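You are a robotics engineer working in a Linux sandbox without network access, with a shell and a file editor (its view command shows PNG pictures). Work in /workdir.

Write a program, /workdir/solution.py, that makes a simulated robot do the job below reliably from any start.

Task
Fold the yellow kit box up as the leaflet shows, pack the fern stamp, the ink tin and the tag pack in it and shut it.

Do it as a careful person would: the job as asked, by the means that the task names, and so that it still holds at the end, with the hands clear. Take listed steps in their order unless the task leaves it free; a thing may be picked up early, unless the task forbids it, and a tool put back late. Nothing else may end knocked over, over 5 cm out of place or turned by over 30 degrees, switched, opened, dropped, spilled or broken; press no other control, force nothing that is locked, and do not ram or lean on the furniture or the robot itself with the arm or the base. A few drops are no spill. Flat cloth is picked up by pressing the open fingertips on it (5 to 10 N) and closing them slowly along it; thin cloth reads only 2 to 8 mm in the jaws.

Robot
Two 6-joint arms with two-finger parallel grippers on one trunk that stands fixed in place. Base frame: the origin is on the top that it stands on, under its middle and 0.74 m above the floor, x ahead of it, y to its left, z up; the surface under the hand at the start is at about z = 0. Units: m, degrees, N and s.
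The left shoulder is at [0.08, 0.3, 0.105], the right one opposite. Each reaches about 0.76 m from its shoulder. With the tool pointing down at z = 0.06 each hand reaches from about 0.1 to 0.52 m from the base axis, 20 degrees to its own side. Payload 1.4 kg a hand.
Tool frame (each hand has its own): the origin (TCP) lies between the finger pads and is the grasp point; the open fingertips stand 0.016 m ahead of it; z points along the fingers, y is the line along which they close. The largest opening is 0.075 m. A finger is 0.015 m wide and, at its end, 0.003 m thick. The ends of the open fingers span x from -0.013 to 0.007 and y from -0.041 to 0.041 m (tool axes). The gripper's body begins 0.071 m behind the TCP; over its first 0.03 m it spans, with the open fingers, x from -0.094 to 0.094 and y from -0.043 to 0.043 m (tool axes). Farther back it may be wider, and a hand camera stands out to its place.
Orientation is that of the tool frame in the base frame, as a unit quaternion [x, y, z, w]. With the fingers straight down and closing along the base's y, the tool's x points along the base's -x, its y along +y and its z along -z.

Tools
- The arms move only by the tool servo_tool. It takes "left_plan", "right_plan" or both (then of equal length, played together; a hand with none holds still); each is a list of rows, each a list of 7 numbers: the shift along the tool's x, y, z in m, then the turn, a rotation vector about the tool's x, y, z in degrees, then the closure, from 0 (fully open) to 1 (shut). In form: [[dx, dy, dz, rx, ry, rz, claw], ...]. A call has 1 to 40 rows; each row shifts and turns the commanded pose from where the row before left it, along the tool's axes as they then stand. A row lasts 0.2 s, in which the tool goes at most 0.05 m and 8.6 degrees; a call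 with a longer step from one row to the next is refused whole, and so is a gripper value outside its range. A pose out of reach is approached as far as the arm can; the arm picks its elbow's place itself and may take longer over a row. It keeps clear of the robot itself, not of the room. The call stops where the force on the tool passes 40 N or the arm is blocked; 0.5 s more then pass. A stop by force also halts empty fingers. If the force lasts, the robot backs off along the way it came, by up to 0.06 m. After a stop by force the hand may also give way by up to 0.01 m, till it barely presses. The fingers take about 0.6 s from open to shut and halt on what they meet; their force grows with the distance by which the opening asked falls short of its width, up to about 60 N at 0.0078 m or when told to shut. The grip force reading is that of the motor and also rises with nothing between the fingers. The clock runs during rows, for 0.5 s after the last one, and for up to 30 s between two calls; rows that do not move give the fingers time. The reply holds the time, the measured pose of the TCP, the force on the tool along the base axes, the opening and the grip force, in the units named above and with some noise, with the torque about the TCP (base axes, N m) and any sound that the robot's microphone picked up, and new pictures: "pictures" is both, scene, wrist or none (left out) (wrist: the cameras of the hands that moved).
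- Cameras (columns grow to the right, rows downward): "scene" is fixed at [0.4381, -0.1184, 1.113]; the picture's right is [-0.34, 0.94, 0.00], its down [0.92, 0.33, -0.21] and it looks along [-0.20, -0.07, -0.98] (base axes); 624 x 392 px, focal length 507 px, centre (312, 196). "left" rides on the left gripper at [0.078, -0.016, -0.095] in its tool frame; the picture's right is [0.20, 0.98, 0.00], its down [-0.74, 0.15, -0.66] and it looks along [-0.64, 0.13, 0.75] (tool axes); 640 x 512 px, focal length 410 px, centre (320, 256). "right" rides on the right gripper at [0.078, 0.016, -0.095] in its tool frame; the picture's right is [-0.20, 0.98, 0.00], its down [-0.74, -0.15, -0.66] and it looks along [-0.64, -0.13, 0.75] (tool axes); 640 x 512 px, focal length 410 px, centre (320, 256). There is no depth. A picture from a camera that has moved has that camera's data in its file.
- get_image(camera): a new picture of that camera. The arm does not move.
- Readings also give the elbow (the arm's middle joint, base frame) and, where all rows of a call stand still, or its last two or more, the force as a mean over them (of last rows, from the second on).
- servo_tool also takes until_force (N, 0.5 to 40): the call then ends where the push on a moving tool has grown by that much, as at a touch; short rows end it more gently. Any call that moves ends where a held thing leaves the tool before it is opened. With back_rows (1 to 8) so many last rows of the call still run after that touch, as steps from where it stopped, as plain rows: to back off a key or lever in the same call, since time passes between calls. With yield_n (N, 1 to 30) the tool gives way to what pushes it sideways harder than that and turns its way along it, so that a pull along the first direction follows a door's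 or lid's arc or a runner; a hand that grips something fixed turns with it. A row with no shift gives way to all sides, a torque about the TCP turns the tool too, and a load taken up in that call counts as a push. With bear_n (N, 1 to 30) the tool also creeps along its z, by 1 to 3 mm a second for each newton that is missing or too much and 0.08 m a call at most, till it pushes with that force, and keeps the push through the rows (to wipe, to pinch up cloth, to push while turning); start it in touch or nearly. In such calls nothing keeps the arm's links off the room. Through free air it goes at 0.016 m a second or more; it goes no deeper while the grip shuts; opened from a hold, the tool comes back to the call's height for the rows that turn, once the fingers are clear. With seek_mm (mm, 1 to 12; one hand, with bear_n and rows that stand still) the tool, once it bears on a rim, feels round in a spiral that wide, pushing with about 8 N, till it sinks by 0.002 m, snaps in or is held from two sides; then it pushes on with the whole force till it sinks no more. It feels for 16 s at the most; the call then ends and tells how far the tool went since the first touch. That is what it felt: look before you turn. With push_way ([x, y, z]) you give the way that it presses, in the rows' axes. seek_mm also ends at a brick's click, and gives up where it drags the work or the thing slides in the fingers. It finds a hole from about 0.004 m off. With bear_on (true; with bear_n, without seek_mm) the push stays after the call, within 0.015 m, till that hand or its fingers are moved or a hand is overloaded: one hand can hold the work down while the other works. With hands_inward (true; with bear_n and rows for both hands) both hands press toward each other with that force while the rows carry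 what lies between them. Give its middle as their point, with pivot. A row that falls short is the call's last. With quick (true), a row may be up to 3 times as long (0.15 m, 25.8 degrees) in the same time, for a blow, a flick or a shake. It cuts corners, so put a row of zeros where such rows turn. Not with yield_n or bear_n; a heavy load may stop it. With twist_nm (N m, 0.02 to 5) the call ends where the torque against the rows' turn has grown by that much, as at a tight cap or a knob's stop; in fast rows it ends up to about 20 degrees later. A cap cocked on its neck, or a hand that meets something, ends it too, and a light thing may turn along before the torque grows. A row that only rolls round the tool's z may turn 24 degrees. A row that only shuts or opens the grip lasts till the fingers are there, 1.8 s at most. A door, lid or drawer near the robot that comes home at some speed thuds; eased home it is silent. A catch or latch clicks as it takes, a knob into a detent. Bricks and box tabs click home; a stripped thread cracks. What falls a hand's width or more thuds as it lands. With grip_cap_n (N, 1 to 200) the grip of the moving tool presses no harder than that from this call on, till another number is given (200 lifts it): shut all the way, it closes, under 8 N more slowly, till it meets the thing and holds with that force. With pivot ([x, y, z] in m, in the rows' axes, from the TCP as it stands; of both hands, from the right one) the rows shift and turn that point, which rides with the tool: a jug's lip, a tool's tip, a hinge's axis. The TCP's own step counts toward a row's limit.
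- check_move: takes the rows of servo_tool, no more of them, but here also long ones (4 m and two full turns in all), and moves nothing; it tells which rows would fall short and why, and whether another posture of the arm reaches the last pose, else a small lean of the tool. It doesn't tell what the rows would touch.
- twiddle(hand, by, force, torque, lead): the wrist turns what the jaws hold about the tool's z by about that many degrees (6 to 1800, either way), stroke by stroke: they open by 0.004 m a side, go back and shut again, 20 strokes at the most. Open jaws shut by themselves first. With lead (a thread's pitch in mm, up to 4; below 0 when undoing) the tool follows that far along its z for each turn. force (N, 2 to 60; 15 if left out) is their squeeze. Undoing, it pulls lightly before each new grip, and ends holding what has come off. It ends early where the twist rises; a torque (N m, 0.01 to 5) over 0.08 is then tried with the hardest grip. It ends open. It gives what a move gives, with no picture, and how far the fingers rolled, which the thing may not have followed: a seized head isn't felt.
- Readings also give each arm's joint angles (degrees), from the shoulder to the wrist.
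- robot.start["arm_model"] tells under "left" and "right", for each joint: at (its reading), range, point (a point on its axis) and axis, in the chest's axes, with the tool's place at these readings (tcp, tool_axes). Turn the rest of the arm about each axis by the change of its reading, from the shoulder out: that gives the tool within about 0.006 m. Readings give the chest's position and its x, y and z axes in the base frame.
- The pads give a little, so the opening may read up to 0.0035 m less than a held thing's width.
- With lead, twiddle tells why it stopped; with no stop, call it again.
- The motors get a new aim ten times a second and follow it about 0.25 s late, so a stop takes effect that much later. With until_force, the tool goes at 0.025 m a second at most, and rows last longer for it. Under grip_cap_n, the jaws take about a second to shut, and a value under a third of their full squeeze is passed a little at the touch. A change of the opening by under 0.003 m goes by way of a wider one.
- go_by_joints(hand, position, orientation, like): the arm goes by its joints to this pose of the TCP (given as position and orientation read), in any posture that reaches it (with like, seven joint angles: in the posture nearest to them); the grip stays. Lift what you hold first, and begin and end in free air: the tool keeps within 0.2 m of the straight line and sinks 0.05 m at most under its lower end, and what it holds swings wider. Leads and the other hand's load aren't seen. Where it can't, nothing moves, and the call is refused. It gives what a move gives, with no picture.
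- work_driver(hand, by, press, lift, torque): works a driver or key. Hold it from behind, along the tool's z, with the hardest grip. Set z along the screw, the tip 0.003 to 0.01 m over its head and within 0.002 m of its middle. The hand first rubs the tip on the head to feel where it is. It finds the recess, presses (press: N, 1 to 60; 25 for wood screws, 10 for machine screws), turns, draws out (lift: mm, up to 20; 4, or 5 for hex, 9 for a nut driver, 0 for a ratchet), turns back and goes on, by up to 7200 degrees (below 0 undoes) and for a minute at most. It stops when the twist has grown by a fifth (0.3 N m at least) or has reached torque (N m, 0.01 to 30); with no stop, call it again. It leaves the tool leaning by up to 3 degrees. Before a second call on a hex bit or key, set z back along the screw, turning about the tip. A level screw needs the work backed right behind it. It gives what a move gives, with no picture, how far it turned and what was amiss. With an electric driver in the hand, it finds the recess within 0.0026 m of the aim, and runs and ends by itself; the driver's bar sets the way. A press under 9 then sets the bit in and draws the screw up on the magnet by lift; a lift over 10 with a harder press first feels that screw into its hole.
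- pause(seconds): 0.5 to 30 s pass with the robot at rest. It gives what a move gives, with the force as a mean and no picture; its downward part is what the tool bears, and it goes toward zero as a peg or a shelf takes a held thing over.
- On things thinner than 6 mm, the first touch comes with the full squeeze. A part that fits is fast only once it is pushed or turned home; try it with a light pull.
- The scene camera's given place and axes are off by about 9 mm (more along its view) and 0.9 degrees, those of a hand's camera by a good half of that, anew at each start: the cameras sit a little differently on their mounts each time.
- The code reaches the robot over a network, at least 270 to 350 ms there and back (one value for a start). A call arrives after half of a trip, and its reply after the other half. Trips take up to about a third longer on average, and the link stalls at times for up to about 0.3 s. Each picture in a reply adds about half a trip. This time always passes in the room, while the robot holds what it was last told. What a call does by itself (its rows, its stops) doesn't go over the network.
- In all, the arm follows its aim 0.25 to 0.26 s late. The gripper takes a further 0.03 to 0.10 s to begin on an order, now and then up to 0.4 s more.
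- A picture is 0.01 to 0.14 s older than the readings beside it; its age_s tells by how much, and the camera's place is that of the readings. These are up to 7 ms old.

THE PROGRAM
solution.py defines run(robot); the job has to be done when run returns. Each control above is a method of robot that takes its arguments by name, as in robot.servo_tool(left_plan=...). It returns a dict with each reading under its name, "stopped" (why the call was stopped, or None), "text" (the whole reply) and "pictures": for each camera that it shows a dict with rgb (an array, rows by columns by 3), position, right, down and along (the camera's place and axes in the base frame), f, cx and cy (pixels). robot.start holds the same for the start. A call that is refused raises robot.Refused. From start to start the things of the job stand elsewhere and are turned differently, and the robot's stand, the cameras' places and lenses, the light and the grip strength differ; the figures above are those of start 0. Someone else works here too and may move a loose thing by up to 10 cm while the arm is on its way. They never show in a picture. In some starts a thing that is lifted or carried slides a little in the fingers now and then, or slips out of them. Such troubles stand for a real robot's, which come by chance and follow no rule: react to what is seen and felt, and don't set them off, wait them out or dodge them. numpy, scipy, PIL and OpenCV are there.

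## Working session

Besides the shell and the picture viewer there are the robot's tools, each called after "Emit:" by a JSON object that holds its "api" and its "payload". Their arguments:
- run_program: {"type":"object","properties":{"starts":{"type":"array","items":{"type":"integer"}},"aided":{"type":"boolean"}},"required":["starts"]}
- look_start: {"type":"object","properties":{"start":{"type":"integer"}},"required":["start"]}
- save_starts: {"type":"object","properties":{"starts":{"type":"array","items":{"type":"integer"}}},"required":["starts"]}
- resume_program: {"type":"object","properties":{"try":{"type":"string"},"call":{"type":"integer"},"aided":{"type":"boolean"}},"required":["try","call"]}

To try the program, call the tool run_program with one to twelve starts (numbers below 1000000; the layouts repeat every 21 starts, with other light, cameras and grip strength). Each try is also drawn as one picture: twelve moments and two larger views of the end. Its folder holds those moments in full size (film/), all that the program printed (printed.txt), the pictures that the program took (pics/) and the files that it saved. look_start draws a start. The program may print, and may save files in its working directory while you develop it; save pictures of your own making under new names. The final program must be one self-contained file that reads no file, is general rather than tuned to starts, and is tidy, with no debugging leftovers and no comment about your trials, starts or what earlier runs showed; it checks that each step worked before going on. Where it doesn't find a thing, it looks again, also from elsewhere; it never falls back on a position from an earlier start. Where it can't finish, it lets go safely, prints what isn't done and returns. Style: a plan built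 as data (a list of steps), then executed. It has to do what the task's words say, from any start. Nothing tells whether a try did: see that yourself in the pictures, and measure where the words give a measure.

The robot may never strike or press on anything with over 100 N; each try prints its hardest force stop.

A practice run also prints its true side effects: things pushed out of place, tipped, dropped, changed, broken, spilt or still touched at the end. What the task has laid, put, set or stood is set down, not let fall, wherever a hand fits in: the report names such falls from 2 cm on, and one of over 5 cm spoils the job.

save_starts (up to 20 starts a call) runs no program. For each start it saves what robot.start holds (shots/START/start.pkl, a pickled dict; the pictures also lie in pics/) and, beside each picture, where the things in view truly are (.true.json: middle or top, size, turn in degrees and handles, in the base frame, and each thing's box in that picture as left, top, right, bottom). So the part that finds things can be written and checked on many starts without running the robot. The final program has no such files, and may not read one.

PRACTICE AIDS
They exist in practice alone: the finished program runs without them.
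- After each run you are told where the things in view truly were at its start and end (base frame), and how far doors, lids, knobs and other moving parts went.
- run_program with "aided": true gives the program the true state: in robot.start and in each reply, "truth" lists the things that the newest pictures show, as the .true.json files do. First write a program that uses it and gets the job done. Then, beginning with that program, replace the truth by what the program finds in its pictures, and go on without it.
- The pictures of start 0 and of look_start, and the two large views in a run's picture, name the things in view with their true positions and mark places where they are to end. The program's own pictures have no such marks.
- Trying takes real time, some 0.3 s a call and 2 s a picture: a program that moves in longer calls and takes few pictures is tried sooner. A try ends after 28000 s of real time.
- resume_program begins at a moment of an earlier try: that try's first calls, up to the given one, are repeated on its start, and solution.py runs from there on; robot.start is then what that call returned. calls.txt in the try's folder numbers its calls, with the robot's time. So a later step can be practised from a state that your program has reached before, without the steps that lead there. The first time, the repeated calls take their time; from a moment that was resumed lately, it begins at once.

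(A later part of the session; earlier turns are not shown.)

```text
truly, at the start (base frame, m): yellow kit box middle [0.278, -0.139, 0.002], turned -22.0 degrees; fern stamp middle [0.402, -0.389, 0.015], turned 90.0 degrees; yellow kit box inside top [0.279, -0.138, 0.003], turned -22.0 degrees; ink tin middle [0.314, -0.389, 0.015], turned 90.0 degrees; tag pack middle [0.226, -0.389, 0.015], turned 90.0 degrees; yellow t-shirt middle [0.3, 0.284, 0.032], its own corners (two of the hem, then the upper outer ends) [[0.332, 0.262, 0.001], [0.332, 0.282, 0.003], [0.284, 0.374, 0.001], [0.364, 0.222, 0.006]], the middle of its top edge [0.189, 0.25, 0.004], 21% lying open; yellow kit box right front ear middle [0.342, -0.276, 0.002], turned to -0.0 degrees (shut 90.0, open 0.0); yellow kit box right side middle [0.381, -0.181, 0.002], turned to 0.0 degrees (shut 90.0, open 0.0); goods board middle [0.314, -0.389, 0.003], turned 90.0 degrees; yellow kit box lid flap middle [0.387, 0.126, 0.002], turned to 0.0 degrees (shut 90.0, open 0.0); yellow kit box front wall middle [0.24, -0.233, 0.002], turned to -0.0 degrees (shut 90.0, open 0.0); yellow kit box wall top middle [0.23, -0.258, 0.002], turned to -0.0 degrees (shut 90.0, open 0.0); yellow kit box inner wall middle [0.22, -0.283, 0.002], turned to 0.0 degrees (shut 90.0, open 0.0); yellow kit box right back ear middle [0.419, -0.088, 0.002], turned to 0.0 degrees (shut 90.0, open 0.0); orange t-shirt middle [0.325, -0.544, 0.032], its own corners (two of the hem, then the upper outer ends) [[0.293, -0.522, 0.001], [0.293, -0.542, 0.003], [0.341, -0.634, 0.001], [0.261, -0.482, 0.006]], the middle of its top edge [0.436, -0.51, 0.004], 21% lying open; yellow kit box left lid wing middle [0.261, 0.083, 0.002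], turned to 0.0 degrees (shut 90.0, open 0.0)
truly, at the end (base frame, m): yellow kit box middle [0.296, -0.055, 0.002], turned -86.0 degrees; yellow kit box inside top [0.298, -0.055, 0.003], turned -86.0 degrees; yellow kit box wall top middle [0.223, -0.06, 0.05], turned to 89.1 degrees (shut 90.0, open 0.0); yellow kit box right side middle [0.303, -0.142, 0.026], turned to 89.7 degrees (shut 90.0, open 0.0); yellow kit box right lid wing middle [0.305, -0.137, 0.028], turned to 87.8 degrees (shut 90.0, open 0.0); yellow kit box front wall middle [0.22, -0.061, 0.026], turned to 89.4 degrees (shut 90.0, open 0.0); yellow kit box inner wall middle [0.227, -0.06, 0.026], turned to 90.1 degrees (shut 90.0, open 0.0); yellow kit box left side middle [0.29, 0.031, 0.026], turned to 90.7 degrees (shut 90.0, open 0.0); yellow kit box left lid wing middle [0.293, 0.027, 0.028], turned to 87.9 degrees (shut 90.0, open 0.0); yellow kit box lid flap middle [0.232, -0.06, 0.023], turned to 93.2 degrees (shut 90.0, open 0.0); yellow t-shirt middle [0.3, 0.284, 0.032], its own corners (two of the hem, then the upper outer ends) [[0.332, 0.262, 0.001], [0.332, 0.282, 0.003], [0.284, 0.374, 0.001], [0.364, 0.222, 0.006]], the middle of its top edge [0.189, 0.25, 0.004], 21% lying open; yellow kit box lid middle [0.301, -0.055, 0.046], turned to 92.4 degrees (shut 90.0, open 0.0); yellow kit box left front ear middle [0.219, -0.004, 0.025], turned to 89.6 degrees (shut 90.0, open 0.0); yellow kit box back wall middle [0.373, -0.05, 0.026], turned to 90.3 degrees (shut 90.0, open 0.0); goods board middle [0.314, -0.389, 0.003], turned 90.0 degrees; orange t-shirt middle [0.325, -0.544, 0.032], its own corners (two of the hem, then the upper outer ends) [[0.293, -0.522, 0.001],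 [0.293, -0.542, 0.003], [0.341, -0.634, 0.001], [0.261, -0.482, 0.006]], the middle of its top edge [0.436, -0.51, 0.004], 21% lying open
truly, parts that move: yellow kit box right front ear turns from 90 (shut) to 0 (open) degrees: -0 at the start, -43 to 153.4 on the way, 89.6 at the end; yellow kit box right side turns from 90 (shut) to 0 (open) degrees: 0 at the start, 0 to 150.5 on the way, 89.7 at the end; yellow kit box lid flap turns from 90 (shut) to 0 (open) degrees: 0 at the start, 0 to 158.6 on the way, 93.2 at the end; yellow kit box front wall turns from 90 (shut) to 0 (open) degrees: -0 at the start, -0 to 91.5 on the way, 89.4 at the end; yellow kit box wall top turns from 90 (shut) to 0 (open) degrees: -0 at the start, -0 to 98.5 on the way, 89.1 at the end; yellow kit box inner wall turns from 90 (shut) to 0 (open) degrees: 0 at the start, -0.3 to 110.9 on the way, 90.1 at the end; yellow kit box right back ear turns from 90 (shut) to 0 (open) degrees: 0 at the start, -42.9 to 155.5 on the way, 90 at the end; yellow kit box left lid wing turns from 90 (shut) to 0 (open) degrees: 0 at the start, 0 to 119.3 on the way, 87.9 at the end

start 32: the program ran to its end; ended at 1292 s after 660 calls; force stops 0; side effects: none; picture: runs/094_start32/film.png
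truly, at the start (base frame, m): yellow kit box middle [0.251, -0.191, 0.002], turned -23.0 degrees; fern stamp middle [0.327, -0.436, 0.015], turned 90.0 degrees; yellow kit box inside top [0.252, -0.19, 0.003], turned -23.0 degrees; ink tin middle [0.239, -0.437, 0.015], turned 90.0 degrees; tag pack middle [0.151, -0.437, 0.015], turned 90.0 degrees; orange t-shirt middle [0.271, -0.604, 0.03], its own corners (two of the hem, then the upper outer ends) [[0.243, -0.572, 0.001], [0.243, -0.592, 0.003], [0.29, -0.685, 0.001], [0.211, -0.532, 0.006]], the middle of its top edge [0.385, -0.558, 0.007], 21% lying open; baren knob middle [0.155, -0.78, 0.017], turned -90.0 degrees; yellow t-shirt middle [0.25, 0.234, 0.032], its own corners (two of the hem, then the upper outer ends) [[0.282, 0.212, 0.001], [0.282, 0.232, 0.003], [0.234, 0.324, 0.001], [0.314, 0.172, 0.006]], the middle of its top edge [0.139, 0.2, 0.004], 21% lying open; folded teal t-shirt middle [0.025, -0.625, 0.031], turned 91.0 degrees; goods board middle [0.239, -0.437, 0.003], turned 90.0 degrees; yellow kit box lid flap middle [0.364, 0.073, 0.002], turned to 0.0 degrees (shut 90.0, open 0.0); baren cover middle [0.125, -0.885, 0.011], turned 90.0 degrees; yellow kit box inner wall middle [0.19, -0.334, 0.002], turned to 0.0 degrees (shut 90.0, open 0.0); yellow kit box left lid wing middle [0.237, 0.032, 0.002], turned to 0.0 degrees (shut 90.0, open 0.0); yellow kit box lid middle [0.328, -0.011, 0.002], turned to 0.0 degrees (shut 90.0, open 0.0); yellow kit box wall top middle [0.201, -0.309, 0.002], turned to -0.0 degrees (shut 90.0, open 0.0)
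truly, at the end (base frame, m): yellow kit box middle [0.295, -0.044, 0.002], turned -89.0 degrees; fern stamp middle [0.3, 0.0, 0.012], turned 92.0 degrees; yellow kit box inside top [0.296, -0.044, 0.003], turned -89.0 degrees; ink tin middle [0.239, -0.437, 0.015], turned 90.0 degrees; tag pack middle [0.151, -0.437, 0.015], turned 90.0 degrees; yellow t-shirt middle [0.25, 0.234, 0.032], its own corners (two of the hem, then the upper outer ends) [[0.282, 0.212, 0.001], [0.282, 0.232, 0.003], [0.234, 0.324, 0.001], [0.314, 0.172, 0.006]], the middle of its top edge [0.139, 0.2, 0.004], 21% lying open; yellow kit box right side middle [0.297, -0.13, 0.026], turned to 91.1 degrees (shut 90.0, open 0.0); yellow kit box wall top middle [0.221, -0.045, 0.05], turned to 90.8 degrees (shut 90.0, open 0.0); yellow kit box left side middle [0.292, 0.042, 0.026], turned to 91.0 degrees (shut 90.0, open 0.0); yellow kit box left front ear middle [0.22, 0.011, 0.025], turned to 89.6 degrees (shut 90.0, open 0.0); yellow kit box front wall middle [0.218, -0.046, 0.026], turned to 89.4 degrees (shut 90.0, open 0.0); yellow kit box inner wall middle [0.225, -0.045, 0.026], turned to 88.3 degrees (shut 90.0, open 0.0); yellow kit box right back ear middle [0.369, -0.101, 0.025], turned to 90.0 degrees (shut 90.0, open 0.0); yellow kit box left back ear middle [0.367, 0.017, 0.025], turned to 88.8 degrees (shut 90.0, open 0.0); yellow kit box left lid wing middle [0.448, 0.05, 0.097], turned to 62.5 degrees (shut 90.0, open 0.0); yellow kit box right lid wing middle [0.452, -0.131, 0.097], turned to 61.9 degrees (shut 90.0, open 0.0)
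truly, parts that move: yellow kit box lid flap turns from 90 (shut) to 0 (open) degrees: 0 at the start, 0 to 165.8 on the way, 97.5 at the end; yellow kit box inner wall turns from 90 (shut) to 0 (open) degrees: 0 at the start, -0.3 to 112.1 on the way, 88.3 at the end; yellow kit box left lid wing turns from 90 (shut) to 0 (open) degrees: 0 at the start, 0 to 108.9 on the way, 62.5 at the end; yellow kit box lid turns from 90 (shut) to 0 (open) degrees: 0 at the start, -1.4 to 8.9 on the way, 0.4 at the end; yellow kit box wall top turns from 90 (shut) to 0 (open) degrees: -0 at the start, -0 to 103.4 on the way, 90.8 at the end; yellow kit box right front ear turns from 90 (shut) to 0 (open) degrees: -0 at the start, -71.4 to 151.8 on the way, 89.6 at the end; yellow kit box back wall turns from 90 (shut) to 0 (open) degrees: -0 at the start, -1.5 to 90.5 on the way, 42.7 at the end; yellow kit box left side turns from 90 (shut) to 0 (open) degrees: 0 at the start, 0 to 158.5 on the way, 91 at the end

start 34: the program ran to its end; ended at 1244 s after 573 calls; force stops 0; side effects: none; picture: runs/094_start34/film.png
truly, at the start (base frame, m): yellow kit box middle [0.237, -0.19, 0.002], turned -14.0 degrees; fern stamp middle [0.335, -0.438, 0.015], turned 88.0 degrees; yellow kit box inside top [0.237, -0.188, 0.003], turned -14.0 degrees; ink tin middle [0.247, -0.435, 0.015], turned 88.0 degrees; tag pack middle [0.159, -0.432, 0.015], turned 88.0 degrees; orange t-shirt middle [0.273, -0.598, 0.031], its own corners (two of the hem, then the upper outer ends) [[0.243, -0.572, 0.001], [0.243, -0.592, 0.003], [0.291, -0.685, 0.001], [0.211, -0.532, 0.006]], the middle of its top edge [0.386, -0.559, 0.005], 21% lying open; yellow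 t-shirt middle [0.25, 0.234, 0.032], its own corners (two of the hem, then the upper outer ends) [[0.282, 0.212, 0.001], [0.282, 0.232, 0.003], [0.234, 0.324, 0.001], [0.314, 0.172, 0.006]], the middle of its top edge [0.139, 0.2, 0.004], 21% lying open; folded teal t-shirt middle [0.025, -0.625, 0.031], turned 91.0 degrees; baren knob middle [0.155, -0.78, 0.017], turned -90.0 degrees; folded teal t-shirt middle [0.015, -0.629, 0.01], turned 89.0 degrees; goods board middle [0.247, -0.435, 0.003], turned 88.0 degrees; yellow kit box lid flap middle [0.309, 0.088, 0.002], turned to 0.0 degrees (shut 90.0, open 0.0); baren cover middle [0.125, -0.885, 0.011], turned 90.0 degrees; yellow kit box inner wall middle [0.198, -0.34, 0.002], turned to 0.0 degrees (shut 90.0, open 0.0); yellow kit box wall top middle [0.205, -0.314, 0.002], turned to -0.0 degrees (shut 90.0, open 0.0); yellow kit box lid middle [0.286, 0.0, 0.002], turned to 0.0 degrees (shut 90.0, open 0.0)
truly, at the end (base frame, m): yellow kit box middle [0.313, -0.05, 0.002], turned -92.0 degrees; yellow kit box inside top [0.315, -0.05, 0.003], turned -92.0 degrees; yellow t-shirt middle [0.25, 0.234, 0.032], its own corners (two of the hem, then the upper outer ends) [[0.282, 0.212, 0.001], [0.282, 0.232, 0.003], [0.234, 0.324, 0.001], [0.314, 0.172, 0.006]], the middle of its top edge [0.139, 0.2, 0.004], 21% lying open; yellow kit box right side middle [0.31, -0.137, 0.026], turned to 90.2 degrees (shut 90.0, open 0.0); yellow kit box right lid wing middle [0.313, -0.133, 0.028], turned to 87.8 degrees (shut 90.0, open 0.0); yellow kit box wall top middle [0.24, -0.047, 0.05], turned to 87.7 degrees (shut 90.0, open 0.0); yellow kit box left side middle [0.316, 0.036, 0.026], turned to 89.6 degrees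 (shut 90.0, open 0.0); yellow kit box left lid wing middle [0.319, 0.032, 0.028], turned to 87.8 degrees (shut 90.0, open 0.0); yellow kit box front wall middle [0.236, -0.047, 0.026], turned to 89.4 degrees (shut 90.0, open 0.0); yellow kit box inner wall middle [0.243, -0.048, 0.026], turned to 91.5 degrees (shut 90.0, open 0.0); yellow kit box left front ear middle [0.242, 0.01, 0.026], turned to 89.6 degrees (shut 90.0, open 0.0); yellow kit box lid middle [0.318, -0.05, 0.046], turned to 92.2 degrees (shut 90.0, open 0.0); yellow kit box back wall middle [0.389, -0.053, 0.026], turned to 90.5 degrees (shut 90.0, open 0.0); goods board middle [0.247, -0.435, 0.003], turned 88.0 degrees; orange t-shirt middle [0.273, -0.598, 0.031], its own corners (two of the hem, then the upper outer ends) [[0.243, -0.572, 0.001], [0.243, -0.592, 0.003], [0.291, -0.685, 0.001], [0.211, -0.532, 0.006]], the middle of its top edge [0.386, -0.559, 0.005], 21% lying open
truly, parts that move: yellow kit box lid flap turns from 90 (shut) to 0 (open) degrees: 0 at the start, 0 to 161.4 on the way, 94.9 at the end; yellow kit box inner wall turns from 90 (shut) to 0 (open) degrees: 0 at the start, -0.4 to 111.6 on the way, 91.5 at the end; yellow kit box wall top turns from 90 (shut) to 0 (open) degrees: -0 at the start, -0 to 97.6 on the way, 87.7 at the end; yellow kit box lid turns from 90 (shut) to 0 (open) degrees: 0 at the start, -1.8 to 92.2 on the way, 92.2 at the end; yellow kit box front wall turns from 90 (shut) to 0 (open) degrees: -0 at the start, -0 to 90.5 on the way, 89.4 at the end; yellow kit box back wall turns from 90 (shut) to 0 (open) degrees: -0 at the start, -2 to 90.5 on the way, 90.5 at the end; yellow kit box left back ear turns from 90 (shut) to 0 (open) degrees: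 0 at the start, -42.8 to 155.5 on the way, 90.1 at the end; yellow kit box left side turns from 90 (shut) to 0 (open) degrees: 0 at the start, 0 to 150.6 on the way, 89.6 at the end

start 35: the program ran to its end; ended at 1327 s after 662 calls; force stops 0; side effects: none; picture: runs/094_start35/film.png
truly, at the start (base frame, m): yellow kit box middle [0.23, -0.164, 0.002], turned -26.0 degrees; fern stamp middle [0.349, -0.435, 0.015], turned 92.0 degrees; yellow kit box inside top [0.231, -0.163, 0.003], turned -26.0 degrees; ink tin middle [0.261, -0.438, 0.015], turned 92.0 degrees; tag pack middle [0.173, -0.442, 0.015], turned 92.0 degrees; orange t-shirt middle [0.268, -0.606, 0.03], its own corners (two of the hem, then the upper outer ends) [[0.243, -0.572, 0.001], [0.243, -0.592, 0.003], [0.29, -0.685, 0.001], [0.211, -0.532, 0.006]], the middle of its top edge [0.382, -0.557, 0.009], 22% lying open; baren knob middle [0.155, -0.78, 0.017], turned -90.0 degrees; yellow t-shirt middle [0.25, 0.234, 0.032], its own corners (two of the hem, then the upper outer ends) [[0.282, 0.212, 0.001], [0.282, 0.232, 0.003], [0.234, 0.324, 0.001], [0.314, 0.172, 0.006]], the middle of its top edge [0.139, 0.2, 0.004], 21% lying open; folded teal t-shirt middle [0.025, -0.625, 0.031], turned 91.0 degrees; goods board middle [0.261, -0.438, 0.003], turned 92.0 degrees; yellow kit box lid flap middle [0.355, 0.095, 0.002], turned to 0.0 degrees (shut 90.0, open 0.0); baren cover middle [0.125, -0.885, 0.011], turned 90.0 degrees; yellow kit box left lid wing middle [0.226, 0.059, 0.002], turned to 0.0 degrees (shut 90.0, open 0.0); yellow kit box lid middle [0.315, 0.013, 0.002], turned to 0.0 degrees (shut 90.0, open 0.0); yellow kit box right lid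 wing middle [0.407, -0.028, 0.002], turned to 0.0 degrees (shut 90.0, open 0.0); yellow kit box inner wall middle [0.163, -0.304, 0.002], turned to 0.0 degrees (shut 90.0, open 0.0)
truly, at the end (base frame, m): yellow kit box middle [0.303, -0.062, 0.002], turned -90.0 degrees; yellow kit box inside top [0.305, -0.062, 0.003], turned -90.0 degrees; yellow t-shirt middle [0.25, 0.234, 0.032], its own corners (two of the hem, then the upper outer ends) [[0.282, 0.212, 0.001], [0.282, 0.232, 0.003], [0.234, 0.324, 0.001], [0.314, 0.172, 0.006]], the middle of its top edge [0.139, 0.2, 0.004], 21% lying open; yellow kit box wall top middle [0.229, -0.063, 0.05], turned to 89.0 degrees (shut 90.0, open 0.0); yellow kit box right side middle [0.304, -0.149, 0.026], turned to 89.8 degrees (shut 90.0, open 0.0); yellow kit box right lid wing middle [0.306, -0.145, 0.028], turned to 87.8 degrees (shut 90.0, open 0.0); yellow kit box left side middle [0.302, 0.024, 0.026], turned to 90.4 degrees (shut 90.0, open 0.0); yellow kit box front wall middle [0.226, -0.063, 0.026], turned to 89.4 degrees (shut 90.0, open 0.0); yellow kit box left lid wing middle [0.305, 0.021, 0.028], turned to 87.9 degrees (shut 90.0, open 0.0); yellow kit box inner wall middle [0.233, -0.063, 0.026], turned to 90.2 degrees (shut 90.0, open 0.0); yellow kit box lid flap middle [0.238, -0.063, 0.023], turned to 92.9 degrees (shut 90.0, open 0.0); yellow kit box left front ear middle [0.229, -0.006, 0.025], turned to 89.6 degrees (shut 90.0, open 0.0); yellow kit box lid middle [0.308, -0.062, 0.046], turned to 92.5 degrees (shut 90.0, open 0.0); yellow kit box back wall middle [0.379, -0.061, 0.026], turned to 90.2 degrees (shut 90.0, open 0.0); goods board middle [0.261, -0.438, 0.003], turned 92.0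 degrees; orange t-shirt middle [0.268, -0.606, 0.03], its own corners (two of the hem, then the upper outer ends) [[0.243, -0.572, 0.001], [0.243, -0.592, 0.003], [0.29, -0.685, 0.001], [0.211, -0.532, 0.006]], the middle of its top edge [0.382, -0.557, 0.009], 22% lying open
truly, parts that move: yellow kit box lid flap turns from 90 (shut) to 0 (open) degrees: 0 at the start, 0 to 157.8 on the way, 92.9 at the end; yellow kit box left lid wing turns from 90 (shut) to 0 (open) degrees: 0 at the start, 0 to 111.4 on the way, 87.9 at the end; yellow kit box lid turns from 90 (shut) to 0 (open) degrees: 0 at the start, -1.8 to 92.5 on the way, 92.5 at the end; yellow kit box right lid wing turns from 90 (shut) to 0 (open) degrees: 0 at the start, 0 to 100.6 on the way, 87.8 at the end; yellow kit box inner wall turns from 90 (shut) to 0 (open) degrees: 0 at the start, -0.1 to 112.1 on the way, 90.2 at the end; yellow kit box right front ear turns from 90 (shut) to 0 (open) degrees: -0 at the start, -54 to 154.6 on the way, 89.6 at the end; yellow kit box back wall turns from 90 (shut) to 0 (open) degrees: -0 at the start, -1.3 to 90.6 on the way, 90.2 at the end; yellow kit box left side turns from 90 (shut) to 0 (open) degrees: 0 at the start, 0 to 156.9 on the way, 90.4 at the end

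start 37: the program ran to its end; ended at 1259 s after 613 calls; force stops 0; side effects: none; picture: runs/094_start37/film.png
truly, at the start (base frame, m): yellow kit box middle [0.244, -0.143, 0.002], turned -27.0 degrees; fern stamp middle [0.303, -0.438, 0.015], turned 89.0 degrees; yellow kit box inside top [0.245, -0.141, 0.003], turned -27.0 degrees; ink tin middle [0.215, -0.436, 0.015], turned 89.0 degrees; tag pack middle [0.127, -0.434, 0.015], turned 89.0 degrees; orange t-shirt middle [0.273, -0.598, 0.031], its own corners (two of the hem, then the upper outer ends) [[0.243, -0.572, 0.001], [0.243, -0.592, 0.003], [0.291, -0.685, 0.001], [0.211, -0.532, 0.006]], the middle of its top edge [0.386, -0.559, 0.005], 21% lying open; yellow t-shirt middle [0.25, 0.234, 0.032], its own corners (two of the hem, then the upper outer ends) [[0.282, 0.212, 0.001], [0.282, 0.232, 0.003], [0.234, 0.324, 0.001], [0.314, 0.172, 0.006]], the middle of its top edge [0.139, 0.2, 0.004], 21% lying open; folded teal t-shirt middle [0.025, -0.625, 0.031], turned 91.0 degrees; baren knob middle [0.155, -0.78, 0.017], turned -90.0 degrees; folded teal t-shirt middle [0.015, -0.629, 0.01], turned 89.0 degrees; yellow kit box lid flap middle [0.376, 0.112, 0.002], turned to 0.0 degrees (shut 90.0, open 0.0); goods board middle [0.215, -0.436, 0.003], turned 89.0 degrees; yellow kit box left lid wing middle [0.246, 0.08, 0.002], turned to 0.0 degrees (shut 90.0, open 0.0); baren cover middle [0.125, -0.885, 0.011], turned 90.0 degrees; yellow kit box lid middle [0.334, 0.032, 0.002], turned to 0.0 degrees (shut 90.0, open 0.0); yellow kit box right lid wing middle [0.425, -0.012, 0.002], turned to 0.0 degrees (shut 90.0, open 0.0)
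truly, at the end (base frame, m): yellow kit box middle [0.311, -0.057, 0.002], turned -94.0 degrees; yellow kit box inside top [0.312, -0.057, 0.003], turned -94.0 degrees; yellow t-shirt middle [0.25, 0.234, 0.032], its own corners (two of the hem, then the upper outer ends) [[0.282, 0.212, 0.001], [0.282, 0.232, 0.003], [0.234, 0.324, 0.001], [0.314, 0.172, 0.006]], the middle of its top edge [0.139, 0.2, 0.004], 21% lying open; yellow kit box right side middle [0.305, -0.142, 0.026], turned to 90.9 degrees (shut 90.0, open 0.0); yellow kit box right lid wing middle [0.308, -0.139, 0.028], turned to 87.9 degrees (shut 90.0, open 0.0); yellow kit box wall top middle [0.237, -0.052, 0.05], turned to 89.1 degrees (shut 90.0, open 0.0); yellow kit box left side middle [0.316, 0.03, 0.026], turned to 90.5 degrees (shut 90.0, open 0.0); yellow kit box left lid wing middle [0.318, 0.026, 0.028], turned to 87.9 degrees (shut 90.0, open 0.0); yellow kit box front wall middle [0.234, -0.052, 0.026], turned to 89.4 degrees (shut 90.0, open 0.0); yellow kit box left front ear middle [0.241, 0.005, 0.025], turned to 89.6 degrees (shut 90.0, open 0.0); yellow kit box inner wall middle [0.241, -0.052, 0.026], turned to 90.1 degrees (shut 90.0, open 0.0); yellow kit box lid middle [0.315, -0.057, 0.046], turned to 92.3 degrees (shut 90.0, open 0.0); yellow kit box back wall middle [0.387, -0.061, 0.026], turned to 90.4 degrees (shut 90.0, open 0.0); goods board middle [0.213, -0.444, 0.003], turned 88.0 degrees; orange t-shirt middle [0.292, -0.585, 0.027], its own corners (two of the hem, then the upper outer ends) [[0.242, -0.573, 0.001], [0.242, -0.592, 0.004], [0.291, -0.684, 0.001], [0.211, -0.532, 0.006]], the middle of its top edge [0.404, -0.569, 0.002], 22% lying open
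truly, parts that move: yellow kit box lid flap turns from 90 (shut) to 0 (open) degrees: 0 at the start, 0 to 156.7 on the way, 91.5 at the end; yellow kit box left lid wing turns from 90 (shut) to 0 (open) degrees: 0 at the start, 0 to 106.6 on the way, 87.9 at the end; yellow kit box lid turns from 90 (shut) to 0 (open) degrees: 0 at the start, -1.7 to 92.3 on the way, 92.3 at the end; yellow kit box right lid wing turns from 90 (shut) to 0 (open) degrees: 0 at the start, 0 to 106.6 on the way, 87.9 at the end; yellow kit box inner wall turns from 90 (shut) to 0 (open) degrees: 0 at the start, -0.6 to 113.7 on the way, 90.1 at the end; yellow kit box back wall turns from 90 (shut) to 0 (open) degrees: -0 at the start, -1.5 to 90.5 on the way, 90.4 at the end; yellow kit box left side turns from 90 (shut) to 0 (open) degrees: -0 at the start, -0 to 158.3 on the way, 90.5 at the end; yellow kit box left back ear turns from 90 (shut) to 0 (open) degrees: 0 at the start, -69.6 to 158.1 on the way, 90 at the end
```

```bash
cd /workdir && ./s 094 | cut -c1-220 | head -70
```

```text
runs/094_start26: @ 71 exp @124 end t=246.0 
      1 stopped in row 2 (right hand): the arm was blocked; the commanded pose is now the measured one
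runs/094_start28: @489 pack the fern stamp [29m] @634 end t=1286.8 
      1 pack the fern stamp: stopped in row 2 (right hand): the force on the tool passed its limit at 40 N (the readings are from after the stop); the command
      4 pack the fern stamp: it is not to be seen
      1 NOT DONE pack the fern stamp
runs/094_start29: @ 66 exp @118 end t=240.3 
runs/094_start31: @619 shut the lid [33m] @635 end t=1259.9 
runs/094_start32: @520 pack the fern stamp [29m] @660 end t=1289.8 
      2 fold the right side up: stopped in row 7 (left hand): the arm was blocked (hand on something outside); the commanded pose is now the measured one
      4 pack the fern stamp: it is not to be seen
      1 NOT DONE pack the fern stamp
runs/094_start34: @558 shut the lid [33m] @573 end t=1242.5 
runs/094_start35: @646 shut the lid [36m] @662 end t=1325.4 
      1 pack the ink tin: it is not in the hand
runs/094_start37: @597 shut the lid [34m] @613 end t=1257.3 
runs/094_start5: @ 93 exp @144 end t=301.7 
      1 stopped in row 3 (right hand): the arm was blocked; the commanded pose is now the measured one
runs/094_start8: @ 73 exp @121 end t=284.9 
      2 stopped in row 2 (right hand): the arm was blocked; the commanded pose is now the measured one
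```

```bash
cd /workdir && for s in 5 8 26 29; do echo "== $s"; sed -n '/exp/,$p' runs/094_start$s/out.txt | cut -c1-200 | head -24; done
```

```text
== 5
== @ 93 exp
   @96 see1 0.77 3.6,-5.6,-1.0
#101 up L 8 w3 R 8 w2 [354. 362. 139.] [426.   9. 144.] apart 360 [17m]
#102 125 L 15 w3 R 16 w2 [357. 338. 138.] [433. -25. 139.] apart 371 [18m]
#103 160 L 23 w3 R 23 w2 [367. 307. 141.] [436. -70. 137.] apart 383 [18m]
#105 172 L 1 w0 R 2 w2 [346. 396. 143.] [ 444. -241.  121.] apart 645 [19m]
   @116 see3 0.20 -70.7,-87.2,6.9 BW~-0(2) L~1 RS~88
   @116 see3 0.20 -70.7,-87.2,6.9 BW~-0(2) L~1 RS~88
   @116 see3 0.86 4.9,-5.9,-1.4 BW~2 L~2 RS~88
   @120 see1 0.69 6.8,-7.5,-0.7
#126 up L 3 w6 R 2 w2 [347. 383. 131.] [432. -10. 141.] apart 402 [35m]
#127 125 L 4 w5 R 5 w2 [348. 376. 130.] [437. -47. 136.] apart 433 [35m]
#128 160 L 10 w5 R 11 w2 [350. 360. 128.] [441. -75. 139.] apart 444 [36m]
#129 195 L 16 w5 R 16 w2 [355. 335. 128.] [ 444. -111.  140.] apart 455 [36m]
#130 230 L 22 w5 R 22 w2 [363. 314. 129.] [ 443. -148.  139.] apart 468 [36m]
#131 265 L 28 w5 R 29 w2 [370. 289. 133.] [ 444. -183.  139.] apart 478 [36m]
stopped in row 3 (right hand): the arm was blocked; the commanded pose is now the measured one
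#132 fail L 4 w4 R 5 w2 [381. 252. 143.] [ 439. -184.  145.] apart 440 [36m]
   @143 see3 0.84 7.4,-9.8,-1.3 BW~1 L~2 RS~88
== @144 end t=301.7
== 8
== @ 73 exp
   @76 see1 0.85 -4.8,-0.7,-0.4
#80 up L 11 w3 R 10 w2 [266. 260. 133.] [336. -41. 144.] apart 309 [13m]
#81 125 L 20 w3 R 20 w2 [280. 229. 136.] [353. -78. 143.] apart 316 [14m]
#82 160 L 28 w3 R 28 w2 [298. 198. 144.] [ 366. -119.  141.] apart 324 [14m]
stopped in row 2 (right hand): the arm was blocked; the commanded pose is now the measured one
#83 fail L 2 w3 R 3 w2 [311. 171. 155.] [ 371. -125.  145.] apart 303 [15m]
   @94 see3 0.81 -5.7,-4.1,-0.5 BW~1 L~-1 RS~87
   @98 see1 0.85 -5.3,-1.4,-0.1
#104 up L 8 w4 R 7 w2 [269. 273. 135.] [332. -56. 142.] apart 336 [23m]
#105 125 L 13 w4 R 15 w2 [280. 249. 136.] [345. -86. 143.] apart 342 [23m]
#106 160 L 21 w4 R 22 w2 [293. 224. 140.] [ 361. -126.  144.] apart 356 [24m]
#107 172 L 26 w4 R 25 w2 [301. 210. 143.] [ 364. -144.  144.] apart 360 [24m]
stopped in row 2 (right hand): the arm was blocked; the commanded pose is now the measured one
#108 fail L 3 w4 R 3 w2 [317. 185. 154.] [ 369. -146.  149.] apart 335 [25m]
   @120 see3 0.87 -5.3,-1.8,-0.4 BW~-1 L~2 RS~88
== @121 end t=284.9
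== 26
== @ 71 exp
   @74 see1 0.90 2.5,-4.4,-1.5
#78 t155 pin act 20.5,142.8,-1.1 lag 0,1,4 z -20,18 F 0,-1,21 w0.0 g37 box 223,-17,-37
#78 t155 pinch act -35.0,265.7,6.1 lag 1,-5,-3 z -0,2 F -0,1,6 w3.2 g55 box 223,-17,-37 BW=-0.1 L=0.9 LF=-0.1
#79 t156 20 act -35.4,263.4,16.2 lag 7,-18,7 z -1,3 F -2,5,-4 w2.9 g56 box 224,-19,-36 BW=-0.2 L=3.2 LF=-1.4
#80 t157 40 act -36.9,260.5,34.1 lag 8,-18,9 z -2,4 F -2,5,-5 w2.6 g55 box 224,-20,-36 BW=-0.2 L=9.6 LF=-1.3
#82 t158 60 act -37.2,253.4,54.7 lag 9,-18,8 z -3,4 F -2,3,-4 w2.6 g55 box 224,-20,-36 BW=-0.2 L=17.6 LF=-2.2
#84 t160 80 act -37.9,241.3,76.1 lag 11,-15,7 z -3,3 F -3,4,-6 w2.6 g56 box 224,-21,-36 BW=-0.2 L=19.1 LF=0.9
#85 t161 40 act -38.1,256.8,37.2 lag 9,-14,6 z -2,3 F -2,2,-2 w2.6 g55 box 224,-21,-36 BW=-0.2 L=6.5 LF=-0.5
#87 t162 85 act -37.5,239.2,79.5 lag 11,-16,9 z -3,3 F -2,4,-4 w2.6 g55 box 224,-21,-36 BW=-0.2 L=19.7 LF=-0.5
   @97 see3 0.86 4.0,-5.9,-1.0 BW~-2(-0) L~5(3) RS~85
   @101 see1 0.77 4.9,-6.0,-1.4
#105 up L 5 w7 R 6 w2 [387. 331. 132.] [446. -47. 136.] apart 383 [23m]
#106 125 L 11 w6 R 12 w2 [391. 306. 131.] [448. -85. 132.] apart 395 [23m]
#107 160 L 17 w6 R 18 w2 [397. 282. 131.] [ 451. -121.  132.] apart 407 [24m]
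#108 195 L 18 w5 R 18 w2 [398. 284. 131.] [ 450. -189.  127.] apart 475 [25m]
#109 230 L 19 w5 R 19 w2 [399. 273. 132.] [ 451. -212.  130.] apart 488 [25m]
#110 265 L 23 w4 R 22 w2 [401. 256. 134.] [ 450. -238.  131.] apart 496 [26m]
#111 277 L 27 w4 R 27 w2 [404. 248. 135.] [ 451. -250.  136.] apart 500 [26m]
stopped in row 2 (right hand): the arm was blocked; the commanded pose is now the measured one
#112 fail L 5 w4 R 4 w2 [412. 213. 144.] [ 448. -247.  142.] apart 461 [27m]
   @123 see3 0.90 3.4,-5.9,-1.2 BW~-1 L~9 RS~93
== @124 end t=246.0
== 29
== @ 66 exp
   @69 see1 0.56 -6.8,2.7,-1.1
#73 t151 pin act -2.1,163.6,1.1 lag -7,1,2 z -16,21 F -0,0,25 w0.0 g32 box 257,-158,6
#73 t151 pinch act 17.8,272.0,5.5 lag 1,13,-2 z -1,-3 F -1,-1,5 w3.7 g55 box 257,-158,6 BW=2.4 L=0.5 LF=1.8
#74 t152 20 act 15.3,270.6,12.4 lag 4,-2,11 z -1,1 F -1,-0,-8 w3.5 g54 box 257,-158,6 BW=0.3 L=1.9 LF=-0.7
#75 t153 40 act 16.4,268.9,28.6 lag 4,-5,14 z -1,2 F -0,0,-9 w3.5 g54 box 256,-158,6 BW=-0.2 L=6.8 LF=2.3
#77 t154 60 act 16.7,264.3,46.7 lag 4,-7,16 z -1,3 F -0,1,-10 w3.5 g54 box 256,-158,6 BW=-0.2 L=14.4 LF=-3.4
#79 t156 80 act 17.8,258.0,65.4 lag 2,-11,18 z -1,4 F -2,1,-13 w3.7 g54 box 256,-158,6 BW=-0.2 L=20.0 LF=-3.6
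#80 t158 40 act 18.8,268.2,31.7 lag 1,-4,11 z -1,2 F -1,-2,-8 w3.8 g54 box 256,-158,6 BW=-0.2 L=9.9 LF=-6.6
#82 t159 85 act 15.6,257.8,70.6 lag 5,-14,17 z -1,4 F -2,4,-11 w3.2 g54 box 256,-158,6 BW=-0.2 L=21.8 LF=-4.5
   @92 see3 0.89 -4.4,-0.8,-0.8 BW~-1 L~5 RS~79
   @96 see1 0.77 -3.6,0.7,-0.6
#100 up L 5 w9 R 5 w2 [255. 290. 133.] [330. -57. 124.] apart 356 [25m]
#101 125 L 11 w9 R 12 w2 [262. 270. 132.] [343. -90. 123.] apart 369 [26m]
#102 160 L 16 w9 R 18 w2 [275. 248. 134.] [ 357. -123.  124.] apart 380 [27m]
#103 195 L 23 w9 R 24 w2 [287. 226. 138.] [ 368. -156.  126.] apart 391 [27m]
#104 207 L 26 w9 R 27 w2 [291. 216. 140.] [ 372. -172.  126.] apart 397 [28m]
#105 219 L 7 w9 R 8 w2 [298. 195. 147.] [ 373. -166.  122.] apart 370 [29m]
#106 254 L 4 w9 R 3 w2 [296. 201. 145.] [ 365. -145.  137.] apart 354 [30m]
   @117 see3 0.85 -4.4,-3.1,0.1 BW~1 L~3 RS~87
== @118 end t=240.3
```

```bash
cd /workdir && ./t 094_start28 "back wall up" | cut -c1-200 | head -70; cat src/g_goods.py
```

```text
== @460 fold the back wall up [28m]
   @463 see1 0.95 -3.5,2.8,-0.0
#468 hold_down lF0,-3,18 w64  BW=0
   @469 see1 0.89 -5.7,-1.7,-0.2
#474 raise_back_wall rF1,-2,-1 w0  box=315,-47,2,-89,0 BW=66 L=6
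#476 raise_back_wall rF-2,0,0 w0  BW=28 L=0
   @477 see1 0.93 -6.7,-0.4,0.1 BW~28
#480 raise_back_wall rF2,0,1 w0  BW=91 L=10
#482 raise_back_wall rF0,0,0 w0  BW=42 L=0
   @489 see3 0.95 -5.3,2.9,0.7 BW~41 L~2
== @489 pack the fern stamp [29m]
#502 pick_up rF0,0,2 w43
#503 pick_up rF0,-1,-2 w43
#504 swing_wide rF0,0,0 w43
   @505 see1 0.93 -6.1,3.1,0.8
#506 pack rF1,0,9 w43  box=317,95,2,-97,0 BW=40
#508 settle rF-2,-2,10 w43
#509 settle rF-2,-5,10 w43
#510 set_down rF-1,-2,15 w44  box=320,110,2,-89,0
#511 set_down rF0,0,0 w57  box=322,118,2,-89,0 BW=39  stopped in row 2 (right hand): the force on the tool passed its limit at 40 N (the readings are from after the stop)
pack the fern stamp: stopped in row 2 (right hand): the force on the tool passed its limit at 40 N (the readings are from after the stop); the commanded pose is now the m
#520 inspect  L=-1
   @522 see3 0.16 -13.1,-161.9,0.8
   @522 see3 0.73 -1.8,5.9,0.1 L~3(-1)
   @525 see1 0.69 -2.2,3.7,-0.2
pack the fern stamp: it is not to be seen
   @550 see3 0.78 -3.8,6.0,0.4
   @553 see1 0.73 -2.6,4.8,-0.0
pack the fern stamp: it is not to be seen
   @578 see3 0.77 -4.1,6.5,0.5
   @581 see1 0.74 -2.1,5.4,0.0
pack the fern stamp: it is not to be seen
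   @606 see3 0.79 -4.2,6.6,0.5
   @609 see1 0.75 -2.3,5.7,-0.1
pack the fern stamp: it is not to be seen
   @634 see3 0.80 -4.3,6.8,0.5
NOT DONE pack the fern stamp
== @634 end t=1286.8


# ---------------------------------------------------------------- packing

GOODS_TOP = 23              # as they lie on their board
PEEK = vec(15, 0, -85)      # from a grasp to where the hand's camera sees the good well, in tool axes
LOOKOUTS = ((330, -200, -100), (330, -280, -100), (330, -360, -105), (320, -440, -115),     # x, y and heading
            (260, -540, -130), (260, -330, 125))


class Good(NamedTuple):
    size: tuple         # the longer side first
    colour: str
    place: tuple        # in the box


GOODS = {"fern stamp": Good((44, 44), "wood", (-37, 2)),
         "ink tin": Good((62, 42), "magenta", (34, 29)),
         "tag pack": Good((70, 40), "teal", (33, -25))}


def colour_maps(shot, camera):
    """How much of each place on the table has each colour; the table's wood gives the white balance."""
    colour = np.log(shot.rgb + 8)
    warmth = colour[..., 0] - colour[..., 2]
    table = colour[(shot.hidden == 0) & (warmth > .05) & (warmth < .7) & (shot.light > np.median(shot.light))]
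    colour -= np.median(table, 0) if len(table) else 5
    red, green, blue = cv2.split(colour)
    plain, card = np.ptp(colour, axis=2) < .4, shot.yellow > .9
    kinds = {"teal": (green - red > .24) & (blue - red > .3) & (blue - green < .6),
             "magenta": (red - green > .1) & (blue - green > .3),
             "green": (green - red > .17) & (blue - green < .2),
             "wood": plain & (green > -.33) & ~card, "ground": plain & (green < -.33) | card, "any": True}
    return {name: from_above(cv2.GaussianBlur((kind & (shot.hidden == 0)).astype("f4"), (0, 0), 500 / camera.place[2]),
                             camera, GOODS_TOP) for name, kind in kinds.items()}


def likeness(good, maps):
    """A map of how much each place looks like the good."""
    def share(colour, inner, outer):
        steps = CELL * np.arange(-(outer // CELL), outer // CELL + 1)
        radius = np.hypot(steps, steps[:, None])
        ring = (radius >= inner) & (radius <= outer)
        return overlap(maps[colour], ring / ring.sum())

    if good.colour == "wood":       # the stamp shows against the board or the box, and from near by also by its fern
        score = np.maximum(share("wood", 0, 20) * share("ground", 33, 39) ** 2,
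                           np.minimum(1, 7 * share("green", 0, 14)) * np.minimum(1, 2 * share("wood", 0, 7))
                           * (2 * share("wood", 17, 21) - 1 - 10 * share("green", 24, 30)))
    else:
        score = share(good.colour, 0, 21) - 2 * share(good.colour, 48, 57) - 1 + share("wood", 48, 57) \
            + share("ground", 48, 57) - 2 * np.minimum(share("teal", 0, 30), share("magenta", 0, 30))
    return score * (share("any", 0, 33) > .97) * np.outer(GRID_X < TABLE_X + 90, GRID_Y < 50)


def spot(job, shot, good):
    """Where a picture shows a good: x, y and the heading of its longer side."""
    job.tracker.mark_arms(shot)
    camera = job.tracker.camera(shot)
    score = likeness(good, colour_maps(shot, camera))
    if score.max() < .55:
        return None
    row, column = np.argwhere((score > score.max() - .08) & grown(score == score.max(), 8)).mean(0).round().astype(int)
    picture = np.log(shot.rgb + 8)
    rim = np.array([[[rot_z(90 * k) @ (1, share, 0) * (*good.size, 0) / 2 + rot_z(90 * k) @ (across, 0, 0)
                      for share in np.linspace(-.85, .85, 12)] for across in (-2, 2)] for k in range(4)])
    centres = np.array([(GRID_X[row] + x, GRID_Y[column] + y, GOODS_TOP)
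                        for x in range(-16, 17, 2) for y in range(-16, 17, 2)])
    best = (0, None)
    for heading in range(0, 180, 4):
        pixels = camera.project(centres[:, None] + rim.reshape(-1, 3) @ rot_z(heading).T)
        strips = sample(picture, pixels).reshape(-1, 4, 2, 12, 3).mean(3)
        contrast = np.sqrt(np.linalg.norm(strips[:, :, 0] - strips[:, :, 1], axis=2)).sum(1)
        if contrast.max() > best[0]:
            best = contrast.max(), vec(*centres[contrast.argmax(), :2], heading)
    return best[1]


def find_good(job, good):
    """Look for a good from above, and failing that with the hand's camera from place to place."""
    found = spot(job, job.shoot("scene"), good)
    for x, y, heading in LOOKOUTS:
        if found is None:
            job.arms.swing({"right": Aim(vec(x, y, 150), frame(-Z, rot_z(heading)[:, 0]), OPEN)})
            found = spot(job, job.shoot("right"), good)
    if found is None:
        raise Failure("it is not to be seen")
    return found


def grasp_of(arms, good, found, favourite):
    """An aim across the good that keeps the hand clear of its arm's foot, and how far it leans from its camera."""
    headings = found[2] + np.arange(0, 360, 90 if good.size[0] == good.size[1] else 180)
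    choices = {(slant, tip, heading): 7 * slant + 20 * abs(tip) + abs(wrap(heading - favourite))
               for slant in range(-8, 33, 8) for tip in range(-10, 11, 5) for heading in headings}
    for slant, tip, heading in sorted(choices, key=choices.get):
        side = rot_z(heading)[:, 0]
        aim = Aim(vec(*found[:2], 9 + abs(tip) / 6), frame(lean(-side, slant), side) @ rot_x(tip), OPEN)
        peek = aim.but(aim.axes @ PEEK)
        camera = aim.tcp + aim.axes @ (98, 16, -105) - arm_base("right")
        if inverse("right", aim.tcp, aim.axes)[1] > 6 and inverse("right", peek.tcp, aim.axes)[1] > -2 \
                and np.hypot(*camera[:2]) > 106 and arms.fits("right", aim) and arms.fits("right", peek):
            return aim, slant
    raise Failure("it lies where the hand cannot take it")


def swing_wide(arms, goal):
    """Swing the right hand round far enough out for its camera to pass its arm's foot."""
    for aim in (arms.aim["right"], goal):
        out = (aim.point - arm_base("right")) * (1, 1, 0)
        if np.linalg.norm(out) < 240:
            arms.swing({"right": aim.but(250 * unit(out) - out)})
    arms.swing({"right": goal})


def colour_at(job, shot, good, found):
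    """How much of a good's place has its colour."""
    job.tracker.mark_arms(shot)
    maps = colour_maps(shot, job.tracker.camera(shot))
    spots = block(*np.outer(good.size, np.linspace(-.42, .42, 9)), [0]) @ rot_z(found[2]).T + (*found[:2], 0)
    own, seen = (sample(maps[colour], cell_of(spots)[None]).sum() for colour in (good.colour, "any"))
    return own / (seen + 1)


def pick_up(job, good):
    """Close in on a good, looking again at each stage; gives the grasp and its slant."""
    arms, hand = job.arms, "right"
    found, heading = None, -100
    for _ in range(6):
        before = find_good(job, good) if found is None else found
        aim, slant = grasp_of(arms, good, before, heading)
        heading = atan2(aim.axes[1, 0], aim.axes[0, 0])
        swing_wide(arms, aim.but(aim.axes @ PEEK))
        shot = job.shoot(hand)
        found = spot(job, shot, good)
        if found is None or np.linalg.norm((found - before)[:2]) > 15:
            continue
        aim, slant = grasp_of(arms, good, found, heading)
        if aim.axes[:, 0] @ rot_z(heading)[:, 0] < .6:  # the hand has to turn round first
            continue
        aim = aim.but(opening=good.size[1] + 24)
        lift = Z * (58 if reach_in_box(job, good, found) < 110 else 34)
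        arms.swing({hand: aim.but(lift)})
        arms.settle([hand], 2)
        if colour_at(job, job.shoot(hand), good, found) > .75 * colour_at(job, shot, good, found):
            arms.move({hand: [aim] + [aim.but(squeeze=True)] * 6}, step=14, grip_cap_n=30)
            arms.move({hand: aim.but(lift, squeeze=True)}, step=14)
            return aim, slant
    raise Failure("it does not lie still")


def set_down(arms, aim):
    """Lower what the right hand holds till it rests, let go of it and rise."""
    held = aim.but(squeeze=True)
    arms.move({"right": [held.but(6 * Z), held.but(Z), held.but(-Z, force=-2 * Z)]}, step=12)
    arms.move({"right": [aim] * 4 + [aim.but(55 * Z)]}, step=16)


def reach_in_box(job, good, found):
    """How far a good reaches out of the box's floor; below 0 it lies within."""
    corners = block(*np.outer(good.size, (-.5, .5)), [0]) @ rot_z(found[2]).T + (*found[:2], 0)
    return (np.abs((corners - job.point(7 * Y)) @ job.axes)[:, :2] - (82, 68)).max()


def look_into_box(job, name):
    """Note whether a good lies in the box."""
    good = GOODS[name]
    job.arms.swing({"right": job.aim((good.place[0] + 38, 0, 125), -Z, X, OPEN)})
    shot = job.shoot("right")
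    job.tracker.expect_pose(5)
    job.learn([shot])
    found = spot(job, shot, good)
    job.stand_back(["right"])
    if found is not None and reach_in_box(job, good, found) < 0:
        job.packed.add(name)


def pack(job, attempt, name):
    arms, hand, good = job.arms, "right", GOODS[name]

    def over(x, y, height):
        pointing = lean(-X, min(slant, 16 if good.place[0] > 0 else -6))
        return job.aim((x, y, height), pointing, X, good.size[1] + 9, squeeze=True)

    def check_hold():
        if abs(arms.opening(hand) - good.size[1]) > 6:
            raise Failure("it is not in the hand")

    arms.swing({"left": parked("left")})
    if attempt:
        look_into_box(job, name)
    if name in job.packed:
        return
    grasp, slant = pick_up(job, good)
    lifted = arms.aim[hand]
    try:
        check_hold()
        swing_wide(arms, over(150, 15, 45))
        check_hold()
        job.glance("scene")
    except Failure:
        if arms.opening(hand) > 5:
            swing_wide(arms, lifted)
            set_down(arms, grasp)
        raise
    arms.move({hand: [over(145, 10, 64), over(*good.place, 64), over(*good.place, 52)]}, step=18)
    check_hold()
    arms.settle([hand], 2)
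    set_down(arms, over(*good.place, 6).but(squeeze=False))
    arms.move({hand: over(*good.place, 100).but(squeeze=False)})
    look_into_box(job, name)
```

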